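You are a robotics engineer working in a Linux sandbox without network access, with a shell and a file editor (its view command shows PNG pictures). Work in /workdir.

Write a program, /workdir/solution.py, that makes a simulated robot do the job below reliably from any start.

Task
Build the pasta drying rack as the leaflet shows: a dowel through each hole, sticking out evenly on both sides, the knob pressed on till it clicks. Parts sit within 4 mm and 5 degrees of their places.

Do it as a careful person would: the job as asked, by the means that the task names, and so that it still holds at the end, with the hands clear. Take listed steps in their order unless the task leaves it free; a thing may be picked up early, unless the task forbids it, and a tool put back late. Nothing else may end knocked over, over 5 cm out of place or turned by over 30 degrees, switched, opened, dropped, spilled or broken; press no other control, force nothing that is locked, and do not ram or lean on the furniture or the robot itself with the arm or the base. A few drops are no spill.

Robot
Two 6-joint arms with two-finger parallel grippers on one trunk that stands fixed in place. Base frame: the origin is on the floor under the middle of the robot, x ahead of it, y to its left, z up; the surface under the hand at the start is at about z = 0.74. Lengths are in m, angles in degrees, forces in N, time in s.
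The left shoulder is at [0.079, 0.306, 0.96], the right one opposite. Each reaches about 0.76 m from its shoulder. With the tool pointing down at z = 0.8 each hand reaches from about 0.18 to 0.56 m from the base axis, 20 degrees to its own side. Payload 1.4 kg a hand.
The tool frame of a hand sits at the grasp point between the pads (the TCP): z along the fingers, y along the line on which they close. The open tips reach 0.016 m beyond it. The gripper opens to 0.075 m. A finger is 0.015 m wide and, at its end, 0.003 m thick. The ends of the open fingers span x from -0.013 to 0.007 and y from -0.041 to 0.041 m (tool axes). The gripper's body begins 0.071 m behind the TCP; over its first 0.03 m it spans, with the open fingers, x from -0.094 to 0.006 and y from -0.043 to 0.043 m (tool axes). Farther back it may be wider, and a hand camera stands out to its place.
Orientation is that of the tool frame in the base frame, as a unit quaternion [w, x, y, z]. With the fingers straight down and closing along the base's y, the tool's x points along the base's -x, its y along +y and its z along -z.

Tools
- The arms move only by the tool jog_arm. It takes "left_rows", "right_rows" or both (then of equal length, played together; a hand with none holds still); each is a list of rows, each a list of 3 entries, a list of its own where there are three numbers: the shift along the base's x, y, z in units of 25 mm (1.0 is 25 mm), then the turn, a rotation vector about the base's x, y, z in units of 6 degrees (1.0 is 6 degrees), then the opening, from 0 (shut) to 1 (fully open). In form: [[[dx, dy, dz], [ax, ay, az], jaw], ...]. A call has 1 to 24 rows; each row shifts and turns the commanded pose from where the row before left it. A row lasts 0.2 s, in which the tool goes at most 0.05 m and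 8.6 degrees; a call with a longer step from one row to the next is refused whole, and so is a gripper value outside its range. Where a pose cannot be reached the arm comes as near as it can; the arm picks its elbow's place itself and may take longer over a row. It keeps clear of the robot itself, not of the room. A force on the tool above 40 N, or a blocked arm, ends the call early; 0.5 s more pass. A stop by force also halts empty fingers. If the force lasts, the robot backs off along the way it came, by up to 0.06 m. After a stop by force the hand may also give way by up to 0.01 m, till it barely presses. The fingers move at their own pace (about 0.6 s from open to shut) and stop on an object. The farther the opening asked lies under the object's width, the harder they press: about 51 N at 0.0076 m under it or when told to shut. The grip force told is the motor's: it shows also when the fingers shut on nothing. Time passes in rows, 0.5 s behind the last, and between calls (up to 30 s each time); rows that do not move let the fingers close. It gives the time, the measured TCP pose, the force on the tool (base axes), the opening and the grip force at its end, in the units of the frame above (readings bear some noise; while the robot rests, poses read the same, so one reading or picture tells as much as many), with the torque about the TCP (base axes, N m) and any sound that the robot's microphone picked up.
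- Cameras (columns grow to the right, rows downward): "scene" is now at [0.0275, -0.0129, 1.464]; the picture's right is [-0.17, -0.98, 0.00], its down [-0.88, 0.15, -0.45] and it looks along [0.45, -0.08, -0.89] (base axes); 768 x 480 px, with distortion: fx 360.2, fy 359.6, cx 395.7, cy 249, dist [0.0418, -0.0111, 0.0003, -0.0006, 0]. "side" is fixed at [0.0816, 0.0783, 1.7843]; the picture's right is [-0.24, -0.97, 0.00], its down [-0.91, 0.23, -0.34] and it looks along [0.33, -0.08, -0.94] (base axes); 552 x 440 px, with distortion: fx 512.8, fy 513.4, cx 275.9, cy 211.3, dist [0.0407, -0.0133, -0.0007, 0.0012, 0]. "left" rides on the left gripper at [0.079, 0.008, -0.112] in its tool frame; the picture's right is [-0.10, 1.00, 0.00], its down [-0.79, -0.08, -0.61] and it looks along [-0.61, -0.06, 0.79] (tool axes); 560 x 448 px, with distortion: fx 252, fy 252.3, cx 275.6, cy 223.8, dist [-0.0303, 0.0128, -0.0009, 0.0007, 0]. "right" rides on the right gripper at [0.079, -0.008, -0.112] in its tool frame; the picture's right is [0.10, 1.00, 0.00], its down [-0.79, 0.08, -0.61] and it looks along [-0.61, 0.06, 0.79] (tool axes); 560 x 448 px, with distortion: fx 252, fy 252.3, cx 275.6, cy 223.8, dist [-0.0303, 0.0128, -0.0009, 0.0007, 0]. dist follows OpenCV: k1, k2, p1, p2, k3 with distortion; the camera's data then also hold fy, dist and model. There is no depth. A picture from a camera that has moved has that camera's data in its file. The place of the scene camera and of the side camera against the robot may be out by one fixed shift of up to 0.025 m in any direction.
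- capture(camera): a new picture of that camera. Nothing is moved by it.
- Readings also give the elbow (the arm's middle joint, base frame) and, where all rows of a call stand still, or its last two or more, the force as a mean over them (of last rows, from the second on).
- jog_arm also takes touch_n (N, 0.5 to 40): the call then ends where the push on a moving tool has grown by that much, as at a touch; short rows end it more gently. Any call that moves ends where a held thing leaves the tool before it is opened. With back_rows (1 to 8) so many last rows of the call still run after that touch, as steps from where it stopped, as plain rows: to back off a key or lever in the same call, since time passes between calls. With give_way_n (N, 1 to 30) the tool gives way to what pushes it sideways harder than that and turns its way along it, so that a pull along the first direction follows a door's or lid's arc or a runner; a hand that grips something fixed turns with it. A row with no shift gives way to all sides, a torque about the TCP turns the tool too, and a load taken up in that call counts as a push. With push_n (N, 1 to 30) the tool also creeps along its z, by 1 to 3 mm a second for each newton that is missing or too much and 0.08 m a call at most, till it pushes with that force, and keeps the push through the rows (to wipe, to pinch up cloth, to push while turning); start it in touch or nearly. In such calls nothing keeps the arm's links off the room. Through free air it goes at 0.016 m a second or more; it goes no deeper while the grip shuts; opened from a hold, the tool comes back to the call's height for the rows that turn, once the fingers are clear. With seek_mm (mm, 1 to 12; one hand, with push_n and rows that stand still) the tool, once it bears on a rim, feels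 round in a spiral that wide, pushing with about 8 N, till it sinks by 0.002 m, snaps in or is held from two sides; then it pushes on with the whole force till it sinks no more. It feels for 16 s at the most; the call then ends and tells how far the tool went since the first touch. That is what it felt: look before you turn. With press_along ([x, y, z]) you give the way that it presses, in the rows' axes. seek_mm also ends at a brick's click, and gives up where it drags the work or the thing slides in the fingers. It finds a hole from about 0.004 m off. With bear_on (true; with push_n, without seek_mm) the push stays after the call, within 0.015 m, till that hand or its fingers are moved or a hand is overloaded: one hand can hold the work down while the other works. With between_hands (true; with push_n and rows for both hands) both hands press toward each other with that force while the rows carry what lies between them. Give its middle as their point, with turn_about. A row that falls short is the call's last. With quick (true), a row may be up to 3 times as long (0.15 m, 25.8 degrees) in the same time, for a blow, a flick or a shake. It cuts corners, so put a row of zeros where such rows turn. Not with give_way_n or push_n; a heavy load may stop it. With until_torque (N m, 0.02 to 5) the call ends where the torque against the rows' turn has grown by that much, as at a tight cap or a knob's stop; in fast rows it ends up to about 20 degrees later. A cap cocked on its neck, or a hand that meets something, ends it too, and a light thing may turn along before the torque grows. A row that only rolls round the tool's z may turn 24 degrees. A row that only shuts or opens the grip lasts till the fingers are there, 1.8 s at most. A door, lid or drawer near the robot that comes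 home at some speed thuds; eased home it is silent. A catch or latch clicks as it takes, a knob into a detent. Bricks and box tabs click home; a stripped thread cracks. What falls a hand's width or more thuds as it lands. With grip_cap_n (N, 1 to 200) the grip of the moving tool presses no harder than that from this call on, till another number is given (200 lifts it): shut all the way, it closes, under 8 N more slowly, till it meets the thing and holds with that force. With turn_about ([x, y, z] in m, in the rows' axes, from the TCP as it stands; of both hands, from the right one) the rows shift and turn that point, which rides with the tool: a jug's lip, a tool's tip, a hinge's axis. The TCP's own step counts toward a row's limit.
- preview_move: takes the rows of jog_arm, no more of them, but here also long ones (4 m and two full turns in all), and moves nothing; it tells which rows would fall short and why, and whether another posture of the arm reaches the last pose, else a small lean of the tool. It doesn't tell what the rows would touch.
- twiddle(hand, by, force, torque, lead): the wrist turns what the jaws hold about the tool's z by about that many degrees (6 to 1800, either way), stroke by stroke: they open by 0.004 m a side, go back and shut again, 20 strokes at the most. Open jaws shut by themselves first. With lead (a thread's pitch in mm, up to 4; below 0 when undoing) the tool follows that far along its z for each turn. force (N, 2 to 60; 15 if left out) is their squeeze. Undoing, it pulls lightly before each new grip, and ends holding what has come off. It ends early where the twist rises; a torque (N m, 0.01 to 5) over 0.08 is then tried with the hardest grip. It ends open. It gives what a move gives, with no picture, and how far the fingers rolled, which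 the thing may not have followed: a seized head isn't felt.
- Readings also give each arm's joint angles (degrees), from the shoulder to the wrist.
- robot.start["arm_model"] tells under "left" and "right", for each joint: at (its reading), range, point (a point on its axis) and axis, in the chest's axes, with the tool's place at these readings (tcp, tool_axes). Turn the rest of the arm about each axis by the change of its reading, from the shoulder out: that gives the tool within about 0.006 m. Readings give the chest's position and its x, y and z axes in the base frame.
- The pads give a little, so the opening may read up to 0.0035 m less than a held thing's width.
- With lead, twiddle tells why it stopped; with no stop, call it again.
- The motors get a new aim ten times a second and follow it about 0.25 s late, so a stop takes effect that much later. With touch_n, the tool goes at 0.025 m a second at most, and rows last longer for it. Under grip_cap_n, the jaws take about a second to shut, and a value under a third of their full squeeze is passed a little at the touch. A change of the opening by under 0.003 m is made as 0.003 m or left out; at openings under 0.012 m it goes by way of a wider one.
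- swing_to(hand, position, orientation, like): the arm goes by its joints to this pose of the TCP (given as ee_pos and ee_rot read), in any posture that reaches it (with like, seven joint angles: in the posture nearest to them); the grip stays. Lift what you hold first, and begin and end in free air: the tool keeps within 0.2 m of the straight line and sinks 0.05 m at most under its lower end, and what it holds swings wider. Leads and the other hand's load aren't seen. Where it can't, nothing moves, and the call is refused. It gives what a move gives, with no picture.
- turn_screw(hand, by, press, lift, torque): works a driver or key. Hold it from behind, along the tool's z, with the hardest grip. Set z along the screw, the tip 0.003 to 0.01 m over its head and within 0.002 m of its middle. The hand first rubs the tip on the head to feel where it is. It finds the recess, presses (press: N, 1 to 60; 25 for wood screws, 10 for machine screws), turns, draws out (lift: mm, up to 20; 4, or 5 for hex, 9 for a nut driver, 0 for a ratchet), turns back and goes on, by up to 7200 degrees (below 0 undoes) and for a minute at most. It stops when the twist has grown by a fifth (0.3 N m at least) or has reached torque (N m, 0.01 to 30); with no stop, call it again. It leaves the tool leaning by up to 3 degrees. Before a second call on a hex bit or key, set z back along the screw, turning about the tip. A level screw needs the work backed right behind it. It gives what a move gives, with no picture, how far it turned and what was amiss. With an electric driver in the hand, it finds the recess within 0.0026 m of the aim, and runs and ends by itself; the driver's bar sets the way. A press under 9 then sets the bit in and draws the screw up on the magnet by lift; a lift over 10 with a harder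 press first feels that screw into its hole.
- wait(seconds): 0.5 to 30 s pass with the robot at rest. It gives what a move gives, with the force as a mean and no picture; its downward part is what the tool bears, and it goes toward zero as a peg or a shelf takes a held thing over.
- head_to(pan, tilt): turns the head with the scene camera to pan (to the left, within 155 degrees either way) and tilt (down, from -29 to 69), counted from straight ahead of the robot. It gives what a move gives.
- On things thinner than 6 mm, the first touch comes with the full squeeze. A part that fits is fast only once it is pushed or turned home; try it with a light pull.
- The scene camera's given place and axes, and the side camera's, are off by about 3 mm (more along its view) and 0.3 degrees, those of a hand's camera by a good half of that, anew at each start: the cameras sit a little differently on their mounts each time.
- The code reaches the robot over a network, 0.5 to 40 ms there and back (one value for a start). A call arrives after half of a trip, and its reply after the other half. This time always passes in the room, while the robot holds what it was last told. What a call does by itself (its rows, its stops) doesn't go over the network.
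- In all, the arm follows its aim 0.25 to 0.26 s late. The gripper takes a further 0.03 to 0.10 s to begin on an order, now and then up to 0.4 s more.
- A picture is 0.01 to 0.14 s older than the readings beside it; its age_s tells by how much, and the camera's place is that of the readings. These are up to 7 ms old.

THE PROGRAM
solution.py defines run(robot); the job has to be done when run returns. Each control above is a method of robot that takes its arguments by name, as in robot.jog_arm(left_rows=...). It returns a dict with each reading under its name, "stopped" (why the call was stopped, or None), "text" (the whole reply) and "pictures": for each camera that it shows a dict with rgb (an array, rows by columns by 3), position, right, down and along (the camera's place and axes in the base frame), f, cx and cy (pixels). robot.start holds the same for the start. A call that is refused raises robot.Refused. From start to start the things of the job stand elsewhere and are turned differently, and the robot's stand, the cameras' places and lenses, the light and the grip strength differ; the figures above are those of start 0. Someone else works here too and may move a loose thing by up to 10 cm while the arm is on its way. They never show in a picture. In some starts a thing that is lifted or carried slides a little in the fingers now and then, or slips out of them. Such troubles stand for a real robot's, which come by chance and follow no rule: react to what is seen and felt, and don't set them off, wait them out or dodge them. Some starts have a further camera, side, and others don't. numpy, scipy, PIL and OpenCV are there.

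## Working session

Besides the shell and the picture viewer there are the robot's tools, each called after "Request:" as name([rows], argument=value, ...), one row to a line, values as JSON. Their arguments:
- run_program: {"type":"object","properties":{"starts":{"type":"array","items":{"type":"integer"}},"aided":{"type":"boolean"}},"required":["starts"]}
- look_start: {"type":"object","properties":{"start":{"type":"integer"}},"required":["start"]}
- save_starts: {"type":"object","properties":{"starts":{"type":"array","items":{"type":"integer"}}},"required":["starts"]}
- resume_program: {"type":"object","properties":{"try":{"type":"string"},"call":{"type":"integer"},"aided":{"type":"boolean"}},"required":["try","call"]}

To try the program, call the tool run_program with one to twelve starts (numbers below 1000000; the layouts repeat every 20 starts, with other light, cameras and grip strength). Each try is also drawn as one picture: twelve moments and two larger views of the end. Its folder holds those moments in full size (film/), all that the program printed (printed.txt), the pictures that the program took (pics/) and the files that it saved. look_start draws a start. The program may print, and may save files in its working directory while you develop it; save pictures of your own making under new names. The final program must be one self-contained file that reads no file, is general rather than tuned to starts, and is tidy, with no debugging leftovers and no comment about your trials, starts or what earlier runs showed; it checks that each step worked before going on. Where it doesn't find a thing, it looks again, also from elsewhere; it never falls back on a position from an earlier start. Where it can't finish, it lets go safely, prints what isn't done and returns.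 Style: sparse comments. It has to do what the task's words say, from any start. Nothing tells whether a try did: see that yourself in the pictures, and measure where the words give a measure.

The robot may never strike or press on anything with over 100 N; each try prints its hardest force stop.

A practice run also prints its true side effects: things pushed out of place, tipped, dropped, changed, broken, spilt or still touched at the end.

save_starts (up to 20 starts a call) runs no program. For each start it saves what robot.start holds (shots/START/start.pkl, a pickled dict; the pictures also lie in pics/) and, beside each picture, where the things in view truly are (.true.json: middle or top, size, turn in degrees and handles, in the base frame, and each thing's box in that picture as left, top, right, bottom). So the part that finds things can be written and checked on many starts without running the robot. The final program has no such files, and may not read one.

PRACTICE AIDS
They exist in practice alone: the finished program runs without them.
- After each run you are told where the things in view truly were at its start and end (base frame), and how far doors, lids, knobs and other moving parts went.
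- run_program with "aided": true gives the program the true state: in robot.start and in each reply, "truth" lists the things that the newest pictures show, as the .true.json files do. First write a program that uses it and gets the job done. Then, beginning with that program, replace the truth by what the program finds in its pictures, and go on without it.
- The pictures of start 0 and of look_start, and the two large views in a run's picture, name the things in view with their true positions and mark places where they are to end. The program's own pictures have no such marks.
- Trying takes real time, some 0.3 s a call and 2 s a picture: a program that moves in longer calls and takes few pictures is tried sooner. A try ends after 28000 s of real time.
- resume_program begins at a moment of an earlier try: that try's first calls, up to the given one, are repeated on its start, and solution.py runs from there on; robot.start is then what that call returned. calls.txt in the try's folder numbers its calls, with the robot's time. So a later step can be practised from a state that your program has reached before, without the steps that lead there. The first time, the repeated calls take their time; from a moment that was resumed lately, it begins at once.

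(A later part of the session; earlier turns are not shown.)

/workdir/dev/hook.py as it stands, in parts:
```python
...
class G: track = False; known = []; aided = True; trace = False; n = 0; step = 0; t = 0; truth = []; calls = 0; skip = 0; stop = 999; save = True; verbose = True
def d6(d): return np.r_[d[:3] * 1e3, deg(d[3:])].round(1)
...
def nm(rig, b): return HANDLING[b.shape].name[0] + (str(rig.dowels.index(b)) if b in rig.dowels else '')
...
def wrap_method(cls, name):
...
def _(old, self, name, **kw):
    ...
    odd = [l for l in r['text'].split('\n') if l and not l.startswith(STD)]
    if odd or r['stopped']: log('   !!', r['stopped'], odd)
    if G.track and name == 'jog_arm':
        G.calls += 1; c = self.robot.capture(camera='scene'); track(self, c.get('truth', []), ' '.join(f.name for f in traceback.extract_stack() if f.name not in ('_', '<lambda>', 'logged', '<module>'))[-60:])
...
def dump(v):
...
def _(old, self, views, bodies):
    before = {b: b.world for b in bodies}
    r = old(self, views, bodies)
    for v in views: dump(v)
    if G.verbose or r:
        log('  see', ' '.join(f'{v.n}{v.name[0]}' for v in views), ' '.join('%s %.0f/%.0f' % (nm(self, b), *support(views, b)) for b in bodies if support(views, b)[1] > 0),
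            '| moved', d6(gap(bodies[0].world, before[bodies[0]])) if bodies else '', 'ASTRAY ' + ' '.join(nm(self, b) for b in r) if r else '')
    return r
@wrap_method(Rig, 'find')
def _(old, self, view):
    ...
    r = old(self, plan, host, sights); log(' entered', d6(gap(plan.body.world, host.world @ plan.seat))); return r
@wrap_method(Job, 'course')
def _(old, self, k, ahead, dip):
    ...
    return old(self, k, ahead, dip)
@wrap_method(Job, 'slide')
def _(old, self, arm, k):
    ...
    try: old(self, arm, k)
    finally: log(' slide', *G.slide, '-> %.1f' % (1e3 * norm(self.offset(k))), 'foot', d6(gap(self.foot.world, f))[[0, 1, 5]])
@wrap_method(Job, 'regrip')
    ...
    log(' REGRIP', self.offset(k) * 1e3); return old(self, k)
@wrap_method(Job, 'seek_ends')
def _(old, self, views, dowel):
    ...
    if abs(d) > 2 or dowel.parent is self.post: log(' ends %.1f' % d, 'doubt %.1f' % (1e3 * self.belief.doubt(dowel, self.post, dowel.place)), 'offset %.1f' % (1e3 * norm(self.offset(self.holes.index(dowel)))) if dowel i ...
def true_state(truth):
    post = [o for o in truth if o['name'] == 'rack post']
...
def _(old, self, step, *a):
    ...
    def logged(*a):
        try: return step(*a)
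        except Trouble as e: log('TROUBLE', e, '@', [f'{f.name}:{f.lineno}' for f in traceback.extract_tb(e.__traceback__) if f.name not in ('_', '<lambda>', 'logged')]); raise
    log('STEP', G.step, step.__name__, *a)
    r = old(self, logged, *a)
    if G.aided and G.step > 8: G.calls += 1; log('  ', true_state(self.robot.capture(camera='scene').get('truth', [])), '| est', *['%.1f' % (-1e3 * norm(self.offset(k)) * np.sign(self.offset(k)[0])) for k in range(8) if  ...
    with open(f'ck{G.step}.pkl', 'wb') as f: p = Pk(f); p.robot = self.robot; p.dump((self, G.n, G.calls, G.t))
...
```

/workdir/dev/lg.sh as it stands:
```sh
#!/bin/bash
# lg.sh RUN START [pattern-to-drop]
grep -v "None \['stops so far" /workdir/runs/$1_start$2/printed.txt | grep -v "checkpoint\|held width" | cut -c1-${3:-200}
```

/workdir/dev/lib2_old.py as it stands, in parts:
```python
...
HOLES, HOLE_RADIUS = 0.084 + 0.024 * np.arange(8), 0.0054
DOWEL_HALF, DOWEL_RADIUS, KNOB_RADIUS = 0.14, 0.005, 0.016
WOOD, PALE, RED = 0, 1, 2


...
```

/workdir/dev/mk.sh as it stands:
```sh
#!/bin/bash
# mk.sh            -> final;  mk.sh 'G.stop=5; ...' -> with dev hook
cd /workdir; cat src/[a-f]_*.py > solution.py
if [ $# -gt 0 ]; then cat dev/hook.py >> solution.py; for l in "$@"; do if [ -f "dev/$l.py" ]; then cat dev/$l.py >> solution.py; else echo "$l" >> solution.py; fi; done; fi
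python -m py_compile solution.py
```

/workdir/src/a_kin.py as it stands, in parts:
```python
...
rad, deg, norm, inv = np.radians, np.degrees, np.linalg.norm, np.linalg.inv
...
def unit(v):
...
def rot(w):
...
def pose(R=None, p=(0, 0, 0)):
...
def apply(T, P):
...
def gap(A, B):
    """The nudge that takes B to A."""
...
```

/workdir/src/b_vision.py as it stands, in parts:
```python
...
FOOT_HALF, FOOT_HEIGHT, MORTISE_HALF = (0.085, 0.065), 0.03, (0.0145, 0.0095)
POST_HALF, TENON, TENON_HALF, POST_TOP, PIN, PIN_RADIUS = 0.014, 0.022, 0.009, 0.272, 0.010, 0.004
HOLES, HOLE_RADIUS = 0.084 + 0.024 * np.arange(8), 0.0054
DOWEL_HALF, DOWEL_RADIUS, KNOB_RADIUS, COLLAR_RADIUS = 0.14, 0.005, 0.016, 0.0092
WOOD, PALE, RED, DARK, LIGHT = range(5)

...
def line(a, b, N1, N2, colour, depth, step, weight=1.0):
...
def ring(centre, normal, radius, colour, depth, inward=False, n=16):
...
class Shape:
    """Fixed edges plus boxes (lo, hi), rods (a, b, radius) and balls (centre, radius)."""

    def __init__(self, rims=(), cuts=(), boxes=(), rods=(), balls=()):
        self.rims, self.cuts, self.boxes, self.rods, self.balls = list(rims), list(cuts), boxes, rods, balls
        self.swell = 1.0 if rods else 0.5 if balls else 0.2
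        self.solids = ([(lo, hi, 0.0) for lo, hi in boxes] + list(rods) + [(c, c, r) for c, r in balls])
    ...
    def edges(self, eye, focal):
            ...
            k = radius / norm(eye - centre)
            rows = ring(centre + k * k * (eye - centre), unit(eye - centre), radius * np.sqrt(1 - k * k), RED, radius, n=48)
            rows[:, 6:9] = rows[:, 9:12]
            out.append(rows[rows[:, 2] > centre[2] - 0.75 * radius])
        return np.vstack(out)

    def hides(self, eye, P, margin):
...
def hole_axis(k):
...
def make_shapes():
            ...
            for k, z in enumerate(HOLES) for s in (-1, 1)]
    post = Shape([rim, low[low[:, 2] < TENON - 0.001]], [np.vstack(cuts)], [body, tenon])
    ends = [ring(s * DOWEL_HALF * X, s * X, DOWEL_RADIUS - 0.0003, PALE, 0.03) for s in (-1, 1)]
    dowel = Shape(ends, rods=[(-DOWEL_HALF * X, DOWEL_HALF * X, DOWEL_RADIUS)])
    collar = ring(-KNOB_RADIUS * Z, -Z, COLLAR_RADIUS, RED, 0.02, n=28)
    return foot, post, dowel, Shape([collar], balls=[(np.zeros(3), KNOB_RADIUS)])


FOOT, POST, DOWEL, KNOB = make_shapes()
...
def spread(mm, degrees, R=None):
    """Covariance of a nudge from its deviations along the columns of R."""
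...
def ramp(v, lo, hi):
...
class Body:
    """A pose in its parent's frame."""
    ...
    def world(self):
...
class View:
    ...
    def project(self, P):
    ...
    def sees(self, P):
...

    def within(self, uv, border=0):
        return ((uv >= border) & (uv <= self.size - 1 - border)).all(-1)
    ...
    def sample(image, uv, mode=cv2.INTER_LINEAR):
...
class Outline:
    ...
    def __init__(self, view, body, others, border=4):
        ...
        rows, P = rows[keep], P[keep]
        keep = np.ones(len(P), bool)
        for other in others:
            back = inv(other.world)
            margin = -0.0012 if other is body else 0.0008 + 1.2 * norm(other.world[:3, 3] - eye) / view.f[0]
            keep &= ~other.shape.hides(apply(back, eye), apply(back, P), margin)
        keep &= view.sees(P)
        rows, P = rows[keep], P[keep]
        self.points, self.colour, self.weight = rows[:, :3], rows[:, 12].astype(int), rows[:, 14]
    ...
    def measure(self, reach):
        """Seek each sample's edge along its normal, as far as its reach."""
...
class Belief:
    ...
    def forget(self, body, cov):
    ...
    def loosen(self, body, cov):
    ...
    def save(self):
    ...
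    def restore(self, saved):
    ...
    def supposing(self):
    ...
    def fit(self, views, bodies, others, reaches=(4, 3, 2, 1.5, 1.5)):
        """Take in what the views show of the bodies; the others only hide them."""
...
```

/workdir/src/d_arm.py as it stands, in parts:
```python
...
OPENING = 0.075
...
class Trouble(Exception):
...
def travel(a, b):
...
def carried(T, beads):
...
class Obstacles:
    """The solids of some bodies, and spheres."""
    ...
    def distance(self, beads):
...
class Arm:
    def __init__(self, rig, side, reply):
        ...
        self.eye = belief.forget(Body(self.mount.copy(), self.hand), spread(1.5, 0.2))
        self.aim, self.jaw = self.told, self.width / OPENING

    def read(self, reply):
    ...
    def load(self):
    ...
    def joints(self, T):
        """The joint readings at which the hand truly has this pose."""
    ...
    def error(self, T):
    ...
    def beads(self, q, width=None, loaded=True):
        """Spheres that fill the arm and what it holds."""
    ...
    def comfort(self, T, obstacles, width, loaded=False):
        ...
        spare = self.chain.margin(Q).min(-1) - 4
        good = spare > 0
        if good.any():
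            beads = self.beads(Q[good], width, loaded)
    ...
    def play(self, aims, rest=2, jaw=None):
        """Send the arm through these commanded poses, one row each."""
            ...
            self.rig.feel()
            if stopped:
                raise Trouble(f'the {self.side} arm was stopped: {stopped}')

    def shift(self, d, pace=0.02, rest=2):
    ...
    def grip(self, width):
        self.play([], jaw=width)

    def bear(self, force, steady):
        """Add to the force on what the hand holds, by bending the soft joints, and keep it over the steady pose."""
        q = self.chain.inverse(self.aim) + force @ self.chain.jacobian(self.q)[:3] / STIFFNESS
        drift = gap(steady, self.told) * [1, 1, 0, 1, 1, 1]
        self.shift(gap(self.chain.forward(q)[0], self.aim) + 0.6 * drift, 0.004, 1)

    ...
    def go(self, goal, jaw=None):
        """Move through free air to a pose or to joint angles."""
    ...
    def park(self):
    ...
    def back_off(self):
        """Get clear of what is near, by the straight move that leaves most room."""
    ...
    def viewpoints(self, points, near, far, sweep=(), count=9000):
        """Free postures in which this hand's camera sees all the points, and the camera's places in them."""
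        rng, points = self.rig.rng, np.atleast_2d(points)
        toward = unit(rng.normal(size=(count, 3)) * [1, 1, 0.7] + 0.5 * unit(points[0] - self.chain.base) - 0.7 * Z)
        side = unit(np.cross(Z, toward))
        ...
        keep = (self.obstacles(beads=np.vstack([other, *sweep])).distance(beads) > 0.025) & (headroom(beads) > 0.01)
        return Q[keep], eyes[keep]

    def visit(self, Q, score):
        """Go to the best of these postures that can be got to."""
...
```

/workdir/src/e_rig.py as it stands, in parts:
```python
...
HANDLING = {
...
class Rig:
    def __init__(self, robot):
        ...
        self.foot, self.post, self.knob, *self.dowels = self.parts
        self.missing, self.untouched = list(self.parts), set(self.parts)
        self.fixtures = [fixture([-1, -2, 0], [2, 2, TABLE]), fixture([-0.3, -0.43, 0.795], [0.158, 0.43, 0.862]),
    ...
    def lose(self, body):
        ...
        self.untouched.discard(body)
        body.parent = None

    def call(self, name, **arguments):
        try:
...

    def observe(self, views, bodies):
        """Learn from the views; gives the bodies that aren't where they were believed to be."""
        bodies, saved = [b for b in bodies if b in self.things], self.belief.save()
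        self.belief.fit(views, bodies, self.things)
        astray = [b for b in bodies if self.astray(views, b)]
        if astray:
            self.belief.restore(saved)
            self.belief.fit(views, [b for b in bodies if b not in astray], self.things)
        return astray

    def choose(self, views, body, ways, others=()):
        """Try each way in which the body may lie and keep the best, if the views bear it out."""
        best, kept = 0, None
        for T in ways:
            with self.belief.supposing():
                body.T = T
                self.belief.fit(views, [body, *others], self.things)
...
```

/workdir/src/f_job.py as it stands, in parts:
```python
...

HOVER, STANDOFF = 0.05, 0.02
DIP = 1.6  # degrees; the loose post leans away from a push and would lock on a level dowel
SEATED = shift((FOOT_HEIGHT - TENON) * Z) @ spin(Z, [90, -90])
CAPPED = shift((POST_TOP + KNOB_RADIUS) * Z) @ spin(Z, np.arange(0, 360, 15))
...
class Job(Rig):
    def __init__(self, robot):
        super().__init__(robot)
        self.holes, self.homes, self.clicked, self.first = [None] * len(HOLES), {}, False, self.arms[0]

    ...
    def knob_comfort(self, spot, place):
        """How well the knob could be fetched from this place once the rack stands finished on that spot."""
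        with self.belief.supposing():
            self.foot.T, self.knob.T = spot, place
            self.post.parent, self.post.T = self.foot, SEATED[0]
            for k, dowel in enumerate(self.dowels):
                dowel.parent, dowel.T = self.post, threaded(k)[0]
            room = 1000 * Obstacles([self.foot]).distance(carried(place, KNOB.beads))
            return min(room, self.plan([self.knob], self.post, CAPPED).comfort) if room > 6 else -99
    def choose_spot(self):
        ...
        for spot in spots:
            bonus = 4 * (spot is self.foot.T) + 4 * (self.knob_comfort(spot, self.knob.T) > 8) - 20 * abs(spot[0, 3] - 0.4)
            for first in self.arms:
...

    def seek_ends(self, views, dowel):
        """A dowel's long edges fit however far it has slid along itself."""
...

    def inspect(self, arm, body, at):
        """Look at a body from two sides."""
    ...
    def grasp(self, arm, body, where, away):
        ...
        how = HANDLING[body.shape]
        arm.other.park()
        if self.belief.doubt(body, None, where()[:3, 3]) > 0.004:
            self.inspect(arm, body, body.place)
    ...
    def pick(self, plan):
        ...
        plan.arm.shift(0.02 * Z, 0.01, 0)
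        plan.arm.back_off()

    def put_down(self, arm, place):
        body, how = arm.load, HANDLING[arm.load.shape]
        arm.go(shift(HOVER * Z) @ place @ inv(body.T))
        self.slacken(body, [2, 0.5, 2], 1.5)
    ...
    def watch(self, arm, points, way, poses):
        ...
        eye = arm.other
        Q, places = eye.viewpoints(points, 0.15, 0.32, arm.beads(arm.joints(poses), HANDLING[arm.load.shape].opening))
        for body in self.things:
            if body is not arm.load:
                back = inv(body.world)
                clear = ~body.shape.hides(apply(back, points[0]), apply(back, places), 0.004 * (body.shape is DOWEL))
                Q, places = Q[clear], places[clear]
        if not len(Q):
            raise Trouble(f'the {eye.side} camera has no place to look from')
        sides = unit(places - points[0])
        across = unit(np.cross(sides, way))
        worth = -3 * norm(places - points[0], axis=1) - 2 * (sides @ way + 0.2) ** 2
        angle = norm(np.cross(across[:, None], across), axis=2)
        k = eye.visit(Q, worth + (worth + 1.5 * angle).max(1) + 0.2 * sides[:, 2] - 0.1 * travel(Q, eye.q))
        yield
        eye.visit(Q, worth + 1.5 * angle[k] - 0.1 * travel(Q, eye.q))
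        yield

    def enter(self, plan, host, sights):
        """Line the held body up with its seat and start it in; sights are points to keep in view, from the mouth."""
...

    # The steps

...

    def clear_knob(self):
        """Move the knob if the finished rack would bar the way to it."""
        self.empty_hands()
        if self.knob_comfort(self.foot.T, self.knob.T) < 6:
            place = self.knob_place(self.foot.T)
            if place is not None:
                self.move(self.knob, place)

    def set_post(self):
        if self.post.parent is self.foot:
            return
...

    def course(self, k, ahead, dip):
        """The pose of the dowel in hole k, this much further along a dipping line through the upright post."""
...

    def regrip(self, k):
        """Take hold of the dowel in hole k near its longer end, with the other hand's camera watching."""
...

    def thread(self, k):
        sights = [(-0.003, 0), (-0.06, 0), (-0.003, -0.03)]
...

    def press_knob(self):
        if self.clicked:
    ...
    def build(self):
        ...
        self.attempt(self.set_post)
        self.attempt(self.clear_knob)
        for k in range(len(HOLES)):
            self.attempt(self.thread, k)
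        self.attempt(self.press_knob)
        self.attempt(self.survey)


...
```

```bash
cd /workdir; cp -r src dev/src_030; python - <<'E'
import re
def sub(path, old, new, count=1):
    s=open(path).read(); assert old in s, (path, old[:60]); open(path,'w').write(s.replace(old,new,count))
V='src/b_vision.py'
sub(V,"POST_HALF, TENON, TENON_HALF, POST_TOP, PIN, PIN_RADIUS = 0.014, 0.022, 0.009, 0.272, 0.010, 0.004","POST_HALF, TENON, TENON_HALF, POST_TOP, PIN = 0.014, 0.022, 0.009, 0.272, 0.010")
sub(V,"DOWEL_HALF, DOWEL_RADIUS, KNOB_RADIUS, COLLAR_RADIUS = 0.14, 0.005, 0.016, 0.0092\n","""DOWEL_HALF, DOWEL_RADIUS, KNOB_RADIUS = 0.14, 0.005, 0.016
KNOB_PROFILE = np.array([[8.9, 13.2, 14.9, 15.7, 14.6, 10.2, 4], [-16, -7, -3, 2, 8, 14, 17]]) / 1000  # radii, heights
""")
sub(V,'''    """Fixed edges plus boxes (lo, hi), rods (a, b, radius) and balls (centre, radius)."""

    def __init__(self, rims=(), cuts=(), boxes=(), rods=(), balls=()):
        self.rims, self.cuts, self.boxes, self.rods, self.balls = list(rims), list(cuts), boxes, rods, balls
''','''    """Fixed edges, boxes (lo, hi), rods (a, b, radius) and knobs (centre, radius); long parts have a spine."""

    def __init__(self, rims=(), cuts=(), boxes=(), rods=(), balls=(), spine=None):
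        self.rims, self.cuts, self.boxes, self.rods, self.balls, self.spine = rims, cuts, boxes, rods, balls, spine
''')
sub(V,'''            rows = ring(centre + k * k * (eye - centre), unit(eye - centre), radius * np.sqrt(1 - k * k), RED, radius, n=48)
            rows[:, 6:9] = rows[:, 9:12]
            out.append(rows[rows[:, 2] > centre[2] - 0.75 * radius])
''','''            rows = ring(centre, unit(eye - centre), radius, RED, radius, n=56)
            n = rows[:, 9:12] * np.sqrt(1 - k * k) + k * rows[:, 6:9]
            r, z = KNOB_PROFILE[:, np.argmax(np.c_[norm(n[:, :2], axis=1), n[:, 2]] @ KNOB_PROFILE, 1)]
            rows[:, :3], rows[:, 6:9] = np.c_[unit(n[:, :2]) * r[:, None], z], n
            out.append(rows[z > -radius])
''')
sub(V,"[np.vstack(cuts)], [body, tenon])","[np.vstack(cuts)], [body, tenon],\n                 spine=(Z, 0, POST_TOP, POST_HALF, WOOD))")
sub(V,'''    dowel = Shape(ends, rods=[(-DOWEL_HALF * X, DOWEL_HALF * X, DOWEL_RADIUS)])
    collar = ring(-KNOB_RADIUS * Z, -Z, COLLAR_RADIUS, RED, 0.02, n=28)
    return foot, post, dowel, Shape([collar], balls=[(np.zeros(3), KNOB_RADIUS)])
''','''    dowel = Shape(ends, rods=[(-DOWEL_HALF * X, DOWEL_HALF * X, DOWEL_RADIUS)],
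                  spine=(X, -DOWEL_HALF, DOWEL_HALF, DOWEL_RADIUS, PALE))
    base = ring(-KNOB_RADIUS * Z, -Z, KNOB_PROFILE[0, 0], RED, 0.02, n=28)
    return foot, post, dowel, Shape([base], balls=[(0.0015 * Z, KNOB_RADIUS - 0.0005)])
''')
sub(V,'''    def within(self, uv, border=0):''','''    def blocked(self, P, other, behind=False):
        """Whether the other body hides the points, or, if asked, stands behind them in the picture."""
        eye, back = self.eye.place, inv(other.world)
        margin = 0.0008 + 1.2 * norm(other.place - eye) / self.f[0]
        return other.shape.hides(apply(back, eye), apply(back, P + 3 * behind * (P - eye)), margin)

    def within(self, uv, border=0):''')
sub(V,'''        keep = np.ones(len(P), bool)
        for other in others:
            back = inv(other.world)
            margin = -0.0012 if other is body else 0.0008 + 1.2 * norm(other.world[:3, 3] - eye) / view.f[0]
            keep &= ~other.shape.hides(apply(back, eye), apply(back, P), margin)
        keep &= view.sees(P)
''','''        keep = view.sees(P) & ~body.shape.hides(apply(inv(T), eye), rows[:, :3], -0.0012)
        for other in others:
            if other is not body:
                keep &= ~view.blocked(P, other, other.shape is body.shape)
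''')
s=open(V).read()
s+='''

def overshoot(views, body, others):
    """How far a long body has slid along itself, which its long edges don't tell, by the run of its colour."""
    axis, start, end, radius, colour = body.shape.spine
    s, shifts = np.arange(start - 0.08, end + 0.08, 0.001), np.arange(-60, 61)[:, None] / 1000
    P, axis, score = apply(body.world, np.outer(s, axis)), body.world[:3, :3] @ axis, np.zeros(len(shifts))
    for view in views:
        ray = P - view.eye.place
        outer = 1.4 * radius + 2 * norm(ray, axis=1)[:, None] / view.f[0]
        across = outer * [-1, 0, 0, 0, 1] + radius * np.array([0, -0.5, 0, 0.5, 0])
        uv = view.project(P[:, None] + unit(np.cross(ray, axis))[:, None] * across[..., None])
        kinds, log = view.sample(view.kinds, uv), view.sample(view.log, uv)
        bar = ramp(norm(log[:, ::4] - log[:, 1:4].mean(1)[:, None], axis=2).min(1), 0.06, 0.2)
        evidence = (kinds[:, 1:4, colour].mean(1) + bar - 1) * (1 - kinds[:, 1:4, DARK].max(1))
        evidence *= view.within(uv, 2).all(1) & (ray @ view.eye.world[:3, 2] > 0.03) & view.sees(P)
        for other in others:
            if other is not body:
                alike = other.shape is body.shape or colour == WOOD and other.shape is FOOT
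                evidence *= ~view.blocked(P, other, alike)
        pixels = np.minimum(norm(np.gradient(uv[:, 2], axis=0), axis=1), 1.2)
        cap = 0.7 * radius * abs(ray @ axis) / norm(np.cross(ray, axis), axis=1)
        score += ((s > start + shifts - cap) & (s < end + shifts + cap)) @ (evidence * pixels)
    if score[len(shifts) // 2] > score.max() - 2.5:
        return 0.0
    return min(shifts[score > score.max() - 1, 0], key=abs)
'''
open(V,'w').write(s)

R='src/e_rig.py'
sub(R,'''    def observe(self, views, bodies):
        """Learn from the views; gives the bodies that aren't where they were believed to be."""
        bodies, saved = [b for b in bodies if b in self.things], self.belief.save()
        self.belief.fit(views, bodies, self.things)
        astray = [b for b in bodies if self.astray(views, b)]
        if astray:
            self.belief.restore(saved)
            self.belief.fit(views, [b for b in bodies if b not in astray], self.things)
        return astray
''','''    def observe(self, views, bodies):
        """Learn from the views; gives the bodies that aren't where they were believed to be."""
        bodies, saved = [b for b in bodies if b in self.things], self.belief.save()
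        self.belief.fit(views, bodies, self.things)
        astray = [b for b in bodies if self.astray(views, b)]
        long = [b for b in bodies if b.shape.spine and b not in astray and b.parent is not self.foot]
        slid = {b: b.T @ shift(d * b.shape.spine[0]) for b in long if (d := overshoot(views, b, self.things))}
        if astray or slid:
            self.belief.restore(saved)
            for body, T in slid.items():
                axis = body.shape.spine[0]
                body.T = body.T @ shift(axis * (apply(inv(body.T), T[:3, 3]) @ axis))
                self.belief.loosen(body, spread(3 * axis, 0, body.T[:3, :3]))
            self.belief.fit(views, [b for b in bodies if b not in astray], self.things)
        return astray
''')
sub(R,"self.missing, self.untouched = list(self.parts), set(self.parts)","self.missing, self.untouched, self.holes = list(self.parts), set(self.parts), [None] * len(HOLES)")
sub(R,"""        body.parent = None

    def call""","""        self.holes = [None if dowel is body else dowel for dowel in self.holes]
        body.T, body.parent = body.world, None

    def call""")

A='src/d_arm.py'
sub(A,"self.aim, self.jaw = self.told, self.width / OPENING","self.aim, self.jaw, self.balks = self.told, self.width / OPENING, []")
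sub(A,"""        good = spare > 0
""","""        for q in self.balks:
            spare = np.minimum(spare, 1 + 250 * travel(Q, q).min(-1))
        good = spare > 0
""")
sub(A,"""            if stopped:
                raise""","""            if stopped:
                self.balks.append(self.q)
                raise""")
sub(A,"""        self.play([], jaw=width)
""","""        try:
            self.play([], jaw=width)
        except Slipped:
            raise
        except Trouble:
            self.play([])
""")

J='src/f_job.py'
sub(J,"self.holes, self.homes, self.clicked, self.first = [None] * len(HOLES), {}, False, self.arms[0]","self.homes, self.clicked, self.first = {}, False, self.arms[0]")
sub(J,'''        """How well the knob could be fetched from this place once the rack stands finished on that spot."""
        with self.belief.supposing():
            self.foot.T, self.knob.T = spot, place
''','''        """How well the knob could be fetched from this place with the finished rack a little nearer than that spot."""
        with self.belief.supposing():
            self.foot.T, self.knob.T = shift(0.012 * unit((place - spot)[:3, 3] * [1, 1, 0])) @ spot, place
''')
sub(J,"room = 1000 * Obstacles([self.foot]).distance(carried(place, KNOB.beads))","room = 1000 * Obstacles([Body(spot, None, FOOT)]).distance(carried(place, KNOB.beads))")
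sub(J,"self.knob_comfort(spot, self.knob.T) > 8","self.knob_comfort(spot, self.knob.T) > 5")
s=open(J).read()
s=s[:s.index("    def seek_ends(")]+s[s.index("    def inspect("):]
open(J,'w').write(s)
sub(J,"""        plan.arm.back_off()

""","""        plan.arm.back_off()
        self.slacken(plan.body, [3, 0.3, 3], [0.5, 3, 0.5])
        self.observe([self.picture(plan.arm), self.picture()], [plan.body])

""")
sub(J,'''        for body in self.things:
            if body is not arm.load:
                back = inv(body.world)
                clear = ~body.shape.hides(apply(back, points[0]), apply(back, places), 0.004 * (body.shape is DOWEL))
                Q, places = Q[clear], places[clear]
        if not len(Q):
            raise Trouble(f'the {eye.side} camera has no place to look from')
        sides = unit(places - points[0])
        across = unit(np.cross(sides, way))
        worth = -3 * norm(places - points[0], axis=1) - 2 * (sides @ way + 0.2) ** 2
''','''        sides = unit(places - points[0])
        across = unit(np.cross(sides, way))
        worth = -3 * norm(places - points[0], axis=1) - 2 * (sides @ way + 0.2) ** 2
        for body in self.things:
            if body is not arm.load:
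                at, ends = apply(inv(body.world), points[0]), apply(inv(body.world), places)
                worth -= 3 * body.shape.hides(at, ends, 0.004 * (body.shape is DOWEL))
                if body.shape is arm.load.shape:
                    worth -= 0.5 * body.shape.hides(at, 2 * at - ends, 0.007)
''')
sub(J,"""        Q, places = eye.viewpoints(points, 0.15, 0.32, arm.beads(arm.joints(poses), HANDLING[arm.load.shape].opening))
""","""        Q, places = eye.viewpoints(points, 0.15, 0.32, arm.beads(arm.joints(poses), HANDLING[arm.load.shape].opening))
""")
sub(J,"(worth + 1.5 * angle).max(1) +","(worth + 1.5 * angle).max(1, initial=-9) +")
sub(A,"""        rng, points = self.rig.rng, np.atleast_2d(points)
""","""        rng, points = self.rig.rng, np.atleast_2d(points)
""")
sub(A,"""        return Q[keep], eyes[keep]
""","""        if keep.sum() < 25 and count < 30000:
            return self.viewpoints(points, near, 1.1 * far, sweep, 4 * count)
        return Q[keep], eyes[keep]
""")
s=open(J).read()
a=s.index("        arm.other.park()\n        arm.go(goal(STANDOFF)"); b=s.index("    # The steps")
s=s[:a]+'''        def mouth_as_seen():
            return apply(inv(arm.other.eye.world) @ goal(0), how.tip)

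        def approach():
            """Bring the tip to the mouth; False if it touched the host on the way."""
            start = mouth_as_seen()
            for _ in range(7):
                arm.shift(miss(0.0025), 0.004)
                self.confirm(cameras, bodies)
                if norm(mouth_as_seen() - start) > 0.0025:
                    return False
                if norm(np.cross(miss(0.0025), way)) < 0.0008 and norm(miss(0.0025)) < 0.002:
                    break
            return True

        arm.other.park()
        arm.go(goal(STANDOFF) @ inv(body.T))
        for _ in range(3):
            way, mouth = goal(0)[:3, :3] @ how.way, apply(goal(0), how.tip)
            poses = goal(np.linspace(-how.depth, STANDOFF, 5)) @ inv(body.T)
            poses = np.concatenate([poses, poses[:1] @ shift(-0.04 * Z)])
            self.slacken(body, [2, 0.5, 2], [0.5, 1.5, 0.7])
            self.jostle()
            self.observe([self.picture()], bodies)
            for _ in self.watch(arm, mouth + np.array([way * a + Z * b for a, b in sights]), way, poses):
                self.confirm(cameras, bodies)
                for _ in range(2):
                    if norm(gap(goal(0), body.world)[3:]) > rad(0.7) or norm(miss(0.01)) > 0.004:
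                        arm.line(goal(0.01) @ inv(body.T))
                        self.confirm(cameras, bodies)
            if approach():
                t, side = np.arange(1, 21)[:, None], unit(np.cross(way, X + Z))
                stir = np.cos(1.25 * t) * side + np.sin(1.25 * t) * np.cross(way, side)
                arm.play(shift(0.00045 * t * way + 0.0005 * np.minimum(np.minimum(t, 20 - t), 3) * stir) @ arm.aim, 0)
                arm.shift(min(0.011, how.depth / 2) * way, 0.002)
                self.jostle()
                self.slacken(body, 0.2, 0.2)
                self.confirm(cameras, bodies)
                if -miss(0) @ way > min(0.008, how.depth / 2):
                    return
            arm.shift(-0.025 * way, 0.006)
        raise Trouble(f'the {how.name} would not go in')

'''+s[b:]
a=s.index("    def clear_knob("); b=s.index("    def set_post(")
s=s[:a]+'''    def clear_knob(self):
        """Move the knob if the finished rack would bar the way to it."""
        now = self.knob_comfort(self.foot.T, self.knob.T) if self.knob.parent is None else 30
        if now < 3:
            self.empty_hands()
            place = self.knob_place(self.foot.T)
            if place is not None and self.knob_comfort(self.foot.T, place) > max(now + 3, 0):
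                self.move(self.knob, place)

'''+s[b:]
a=s.index("    def course("); b=s.index("    def regrip(")
s=s[:a]+'''    def steer(self, arm, k, way, short, dip):
        """The hand's move that brings the dowel this near the middle of the upright post, on a dipping line."""
        T, centre = arm.load.world, apply(self.foot.world, self.post.T[:3, 3] + HOLES[k] * Z)
        way = unit(way - rad(dip) * Z)
        R = rot(np.cross(T[:3, 0], way) * np.sign(T[:3, 0] @ way)) @ T[:3, :3]
        lean = (apply(self.post.world, HOLES[k] * Z) - centre) @ way if dip else 0
        return arm.error(pose(R, centre + way * (lean - short)) @ inv(arm.load.T))

    def slide(self, arm, k):
        """Move the held dowel to the middle, watching whether it runs through the post or takes the rack along."""
        dowel, dip, last = self.holes[k], DIP, 0 * X
        bodies = [dowel, self.post, self.foot]
        for _ in range(16):
            before = self.offset(k)
            way, step = unit(before * [1, 1, 0]), min(norm(before), 0.025)
            if norm(before) < (0.001 if before @ last > 0 else 0.0017):
                return arm.shift(self.steer(arm, k, way, 0, 0), 0.002)
            if way @ last <= 0:
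                arm.shift(self.steer(arm, k, way, norm(before), dip), 0.004, 0)
            arm.shift(self.steer(arm, k, way, norm(before) - step, dip)[:3], 0.005)
            self.jostle()
            self.belief.loosen(self.foot, spread([200 * step, 0, 0], 0, np.c_[way, np.cross(Z, way), Z]))
            self.slacken(dowel, 0.3, 0.15)
            astray = self.observe([self.picture(arm.other)], bodies)
            lag, last = step if astray else step - (before - self.offset(k)) @ way, way
            if lag > 0.011:
                arm.shift(-lag * way, 0.005)
                self.jostle()
                self.confirm([arm.other], bodies)
                dip, last = min(dip + 1, 4), 0 * X
        raise Trouble(f'dowel {k + 1} sticks in its hole')

'''+s[b:]
a=s.index("    def thread("); b=s.index("    def press_knob(")
s=s[:a]+'''    def measure(self, cameras, dowels):
        """Look where these threaded dowels lie in their holes."""
        for dowel in dowels:
            self.belief.loosen(dowel, spread([1.5, 0.3, 0.3], [0, 0.8, 0.8], dowel.T[:3, :3]))
        self.confirm(cameras, [*dowels, self.post, self.foot])

    def measure_row(self, row):
        """Look squarely at the dowels of one direction, from two places."""
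        axis, middle = self.post.world[:3, :3] @ hole_axis(row), apply(self.post.world, HOLES[row::2].mean() * Z)
        points = middle + np.array([a * axis + b * Z for a, b in ((0, 0), (-0.145, 0.07), (0.145, 0.07), (-0.145, -0.07), (0.145, -0.07))])
        for arm in self.arms:
            arm.other.park()
            Q, eyes = arm.viewpoints(points, 0.25, 0.36)
            sides = unit(eyes - middle)
            arm.visit(Q, -2 * abs(sides @ axis) - abs(sides[:, 2] - 0.4) - 2 * norm(eyes - middle, axis=1))
            self.jostle()
            self.measure([arm], [d for d in self.holes[row::2] if d])

    def centre(self, arm, k):
        """Slide the dowel that the hand holds in hole k to the middle and let go of it."""
        dowel, way = self.holes[k], unit(self.offset(k))
        try:
            self.slide(arm, k)
        finally:
            inside = norm((dowel.place - self.post.place) @ way) < DOWEL_HALF - 0.005
            if inside and arm.load:
                self.release(arm, self.post)
            elif inside:
                self.missing.remove(dowel)
                self.holes[k], dowel.parent, dowel.T = dowel, self.post, inv(self.post.world) @ dowel.world
                self.belief.forget(dowel, spread([12, 1, 1], 1, dowel.T[:3, :3]))
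            elif arm.load:
                self.holes[k] = None
                arm.shift(-0.04 * way, 0.006)
        self.measure([arm.other, None], [dowel])

    def thread(self, k):
        sights = [(-0.003, 0), (-0.06, 0), (-0.003, -0.03)]
        if self.holes[k] is None:
            self.clear_knob()
            plan = self.fetch(self.spare_dowels(), self.post, threaded(k), self.first.other if k % 2 else self.first)
            self.enter(plan, self.post, sights)
            self.holes[k] = plan.body
            self.centre(plan.arm, k)
        for _ in range(3):
            if norm(self.offset(k)) > EVEN:
                self.measure_row(k % 2)
            if norm(self.offset(k)) <= EVEN:
                return
            (arm, poses), way = self.regrip(k), unit(self.offset(k))
            mouth = apply(self.post.world, HOLES[k] * Z) - POST_HALF * way
            with suppress(Trouble):
                next(self.watch(arm, mouth + [way * a + Z * b for a, b in sights[::2]], way, poses))
                self.confirm([arm.other], [self.holes[k], self.post, self.foot])
            self.centre(arm, k)
        raise Trouble(f'dowel {k + 1} is not in the middle')

    def even_out(self):
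        """Measure all dowels and set right those that have shifted."""
        for _ in range(3):
            self.measure_row(0)
            self.measure_row(1)
            uneven = [k for k, dowel in enumerate(self.holes) if dowel is None or norm(self.offset(k)) > EVEN]
            if not uneven:
                return
            for k in uneven:
                self.thread(k)
        raise Trouble('the dowels keep shifting')

'''+s[b:]
s=s.replace("HOVER, STANDOFF = 0.05, 0.02","HOVER, STANDOFF, EVEN = 0.05, 0.02, 0.0022")
s=s.replace("""        self.attempt(self.clear_knob)
""","")
s=s.replace("""        self.attempt(self.press_knob)
        self.attempt(self.survey)
""","""        self.attempt(self.even_out)
        self.attempt(self.press_knob)
        self.attempt(self.even_out)
        self.attempt(self.get_ready)
""")
open(J,'w').write(s)

H='dev/hook.py'
s=open(H).read()
a=s.index("@wrap_method(Job, 'course')"); b=s.index("@wrap_method(Job, 'slide')")
s=s[:a]+'''@wrap_method(Job, 'steer')
def _(old, self, arm, k, w, short, dip):
    x = self.holes[k].world[:3, 0]
    if short < norm(self.offset(k)) - 1e-6: G.slide.append('%.0f(%.1f/%.1f)' % (1e3 * norm(self.offset(k)), -deg(x[2] * np.sign(x @ w)), deg(self.post.world[:3, 2] @ w)))
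    elif dip > DIP: G.slide.append('JAM')
    return old(self, arm, k, w, short, dip)
'''+s[b:]
s=s.replace("finally: log(' slide', *G.slide, '-> %.1f' % (1e3 * norm(self.offset(k))), 'foot'","finally: log(' slide', *G.slide, 'foot'")
a=s.index("@wrap_method(Job, 'seek_ends')"); b=s.index("def true_state(")
s=s[:a]+'''_overshoot = overshoot
def overshoot(views, body, others):
    d = _overshoot(views, body, others)
    if d: log('   slid', *[v.n for v in views], HANDLING[body.shape].name, '%.0f' % (d * 1e3))
    return d
def errors(rig, views, bodies):
    truth = {(o['name'], *o['centre']): o for v in views for o in v.truth}.values(); out = []
    def err(b):
        c = apply(b.world, {FOOT: .015 * Z, POST: .141 * Z}.get(b.shape, 0 * Z))
        t = [np.array(o['centre']) for o in truth if o['name'] == {FOOT: 'rack foot', POST: 'rack post', KNOB: 'red knob', DOWEL: 'long dowel'}[b.shape]]
        return min((c - p for p in t), key=norm) if t else None
    for b in bodies:
        if b not in rig.things or b.parent is None and len(bodies) > 3 or err(b) is None: continue
        e = err(b); ref = rig.foot if b is rig.post else rig.post
        if ref in bodies and ref is not b and b is not rig.foot and err(ref) is not None: e = e - err(ref); lim = .0032
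        else: lim = .006
        if norm(e) > lim: out.append('%s %s' % (nm(rig, b), (e @ b.world[:3, :3] * 1e3).round(0)))
    if out: log('   ERR', *[v.n for v in views], *out)
'''+s[b:]
s=s.replace("    before = {b: b.world for b in bodies}\n","    before = {b: b.world for b in bodies}; held = {b: b.T for b in bodies if b.parent in [a.hand for a in self.arms]}\n")
s=s.replace("""    for v in views: dump(v)
    if G.verbose""","""    for v in views: dump(v)
    errors(self, views, [b for b in bodies if b not in r])
    for b, T in held.items():
        d = gap(inv(T), inv(b.T)); d = gap(b.T @ inv(T), np.eye(4))
        if norm(d[:3]) > .0035 or norm(d[3:]) > rad(2.2): log('   inhand', *[v.n for v in views], nm(self, b), d6(d))
    if G.verbose""")
s=s.replace("    if odd or r['stopped']: log('   !!', r['stopped'], odd)\n","""    if odd or r['stopped']: log('   !!', [l[:150] for l in odd] or r['stopped'])
    for side in ('left', 'right'):
        if norm(r[side + '_wrist_force']) > 27 and side + '_rows' in kw: log('   force', side, r[side + '_wrist_force'], [f.name for f in traceback.extract_stack() if f.name not in ('_', 'play', 'shift', 'line')][-3:])
""")
s=s.replace("if G.aided and G.step > 8:","if G.aided and G.step > 7:")
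s=s.replace("log('TROUBLE', e, '@'","log('TROUBLE', str(e)[:70], '@'")
open(H,'w').write(s)
E
dev/mk.sh 'G.verbose=False'; cat dev/an18.py | head -30
```

```text
exec(open('/workdir/dev/off2.py').read())
for n in map(int,sys.argv[1:]):
    j=staged(n); t=time.time(); out=[]
    def move(b,place):
        p=j.plan([b],None,place@HANDLING[b.shape].turns)
        out.append('%s->%s %s%.0f'%(HANDLING[b.shape].name,place[:2,3],p.arm.side[0] if p.arm else '-',p.comfort)); b.T=place
    j.move=move
    try:
        j.draw_post_near(); j.place_foot()
    except Trouble as e: out.append(str(e))
    spot=j.foot.T
    st=steps(j,spot,j.first)
    p=j.plan([j.post],j.foot,SEATED); j.post.parent,j.post.T=j.foot,p.seat
    j.clear_knob()
    print('%2d front %.3f yaw %4.0f post %.0f knob %.0f %.0fs |'%(n,j.front,deg(np.arctan2(spot[1,0],spot[0,0])),p.comfort,j.knob_comfort(spot,j.knob.T),time.time()-t),'; '.join(out),'\n      ',st,flush=True)
```

```bash
cd /workdir; python - <<'E'
def sub(path, old, new, count=1):
    s=open(path).read(); assert old in s, (path, old[:60]); open(path,'w').write(s.replace(old,new,count))
J='src/f_job.py'
sub(J,'''    def centre(self, arm, k):
        """Slide the dowel that the hand holds in hole k to the middle and let go of it."""
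        dowel, way = self.holes[k], unit(self.offset(k))
        try:
''','''    def centre(self, k, arm, poses=None):
        """Slide the held dowel to the middle of hole k and let go; with poses, first bring up a camera clear of them."""
        dowel, way = self.holes[k], unit(self.offset(k))
        try:
            if poses is not None:
                mouth = apply(self.post.world, HOLES[k] * Z) - POST_HALF * way
                next(self.watch(arm, mouth + [way * a + Z * b for a, b in DOWEL_SIGHTS[::2]], way, poses))
                self.confirm([arm.other], [dowel, self.post, self.foot])
''')
sub(J,'''            (arm, poses), way = self.regrip(k), unit(self.offset(k))
            mouth = apply(self.post.world, HOLES[k] * Z) - POST_HALF * way
            with suppress(Trouble):
                next(self.watch(arm, mouth + [way * a + Z * b for a, b in sights[::2]], way, poses))
                self.confirm([arm.other], [self.holes[k], self.post, self.foot])
            self.centre(arm, k)
''','''            self.centre(k, *self.regrip(k))
''')
sub(J,"        sights = [(-0.003, 0), (-0.06, 0), (-0.003, -0.03)]\n","")
sub(J,"self.enter(plan, self.post, sights)","self.enter(plan, self.post, DOWEL_SIGHTS)")
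sub(J,"self.centre(plan.arm, k)","self.centre(k, plan.arm)")
sub(J,"SEATED = ","DOWEL_SIGHTS = [(-0.003, 0), (-0.06, 0), (-0.003, -0.03)]\nSEATED = ")
E
cat dev/off2.py | head -30; (python dev/an18.py 0 1 2 3 4 5 6 7 8 9 > /tmp/a1 2>&1 &  python dev/an18.py 10 11 12 13 14 15 16 17 18 19 > /tmp/a2 2>&1; wait); cat /tmp/a1 /tmp/a2 | grep -v "^    " | cut -c1-170
```

```text
import pickle,sys,time,json,glob
exec(''.join(open(f).read() for f in sorted(glob.glob('/workdir/src/[a-f]_*.py'))))
exec(open('/workdir/dev/util.py').read())
class Fake:
    Refused=KeyError
    def __init__(s,n): s.start=pickle.load(open(f'/workdir/shots/{n}/start.pkl','rb'))
def truth(n):
    T={}
    for f in sorted(glob.glob(f'/workdir/shots/{n}/pics/*.true.json')):
        for o in json.load(open(f))['things']: T[(o['name'],tuple(np.round(o['centre'],3)))]=o
    return list(T.values())
_lf=find_leaflet
FRONT={0:.585,9:.68,10:.66,11:.53,17:.63}
def staged(n):
    j=Job(Fake(n)); k=0; front=FRONT.get(n)
    for o in truth(n):
        c=np.array(o['centre']); m=o['name']
        if m=='rack foot': j.foot.T=pose(turn(Z,o['yaw']),[*c[:2],TABLE])
        if m=='rack post': R=turn(Z,o['yaw']+90)@LYING; j.post.T=pose(R,c-R@[0,0,.141])
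        if m=='red knob': j.knob.T=shift(c)
        if m=='long dowel': j.dowels[k].T=pose(turn(Z,o['yaw']),c); k+=1
        if m=='leaflet': front=c[0]-.093
    j.missing=[]
    for a in j.arms: a.update(a.chain.forward(PARKED)[0]); a.aim=a.told
    j.picture=lambda a=None:None; j.observe=lambda *a:[]
    globals()['find_leaflet']=lambda v:(1,shift([front,0,TABLE]))
    j.furnish(); j.front=front
    return j
def steps(j,spot,first):
    with j.belief.supposing():
 0 front 0.585 yaw   45 post 12 knob 15 5s | foot->[ 0.398 -0.153] r20; knob->[ 0.263 -0.085] r13 
 1 front 0.541 yaw   45 post 20 knob 14 9s | knob->[ 0.232 -0.051] r13; foot->[ 0.357 -0.09 ] r20; knob->[0.247 0.039] l13 
 2 front 0.492 yaw   45 post 17 knob 16 5s | knob->[0.31  0.019] r13; foot->[ 0.32  -0.181] r20 
 3 front 0.530 yaw   45 post 17 knob 18 5s | foot->[ 0.33  -0.065] l20; knob->[0.465 0.072] l13 
 4 front 0.490 yaw   45 post 18 knob 11 15s | foot->[ 0.3   -0.032] r20; knob->[0.235 0.082] r6 
 5 front 0.488 yaw   45 post 11 knob 18 5s | knob->[ 0.28  -0.257] r13; foot->[ 0.31  -0.121] r20 
 6 front 0.531 yaw   45 post 19 knob 17 7s | knob->[ 0.49  -0.268] r13; foot->[ 0.35  -0.126] r20 
 7 front 0.486 yaw   45 post 17 knob 18 4s | foot->[ 0.3   -0.024] l20 
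 8 front 0.586 yaw   45 post 17 knob 18 3s | knob->[ 0.255 -0.039] l13; foot->[ 0.4   -0.037] r20 
 9 front 0.680 yaw -127 post 20 knob 13 2s | post->[0.293 0.125] l9 
10 front 0.660 yaw   45 post 16 knob 17 5s | post->[0.286 0.035] l8; knob->[ 0.567 -0.247] r13; foot->[ 0.472 -0.118] r20 
11 front 0.530 yaw   45 post 17 knob 16 5s | foot->[ 0.344 -0.169] r20; knob->[ 0.429 -0.291] r13 
12 front 0.601 yaw   45 post 21 knob 12 6s | foot->[0.446 0.025] l20 
13 front 0.588 yaw   45 post 20 knob 18 4s | knob->[ 0.348 -0.068] l13; foot->[ 0.483 -0.034] r20 
14 front 0.501 yaw   45 post 18 knob 13 6s | foot->[ 0.3   -0.082] r20; knob->[0.235 0.033] l13 
15 front 0.591 yaw   45 post 19 knob 14 6s | foot->[ 0.407 -0.035] r20; knob->[0.532 0.088] l13 
16 front 0.524 yaw   45 post 19 knob 18 6s | foot->[ 0.341 -0.13 ] r20; knob->[ 0.241 -0.27 ] r13 
17 front 0.630 yaw   45 post 14 knob 18 4s | foot->[ 0.511 -0.037] r19 
18 front 0.632 yaw   45 post 19 knob 18 4s | foot->[ 0.476 -0.025] r20 
19 front 0.490 yaw   45 post 11 knob 18 7s | foot->[ 0.31  -0.082] r20; knob->[0.43  0.052] l13 
```

```bash
cd /workdir; dev/mk.sh 'G.verbose=False'; cat >> dev/hook.py <<'E'
# keep the tool's reply short: the log goes to a file
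_logf = open('log.txt', 'w')
def log(*a): print('%6.1f' % G.t, *a, file=_logf, flush=True)
E
sed -i 's#printed.txt#log.txt#' dev/lg.sh; dev/mk.sh 'G.verbose=False'
```

```text
(no output)
```

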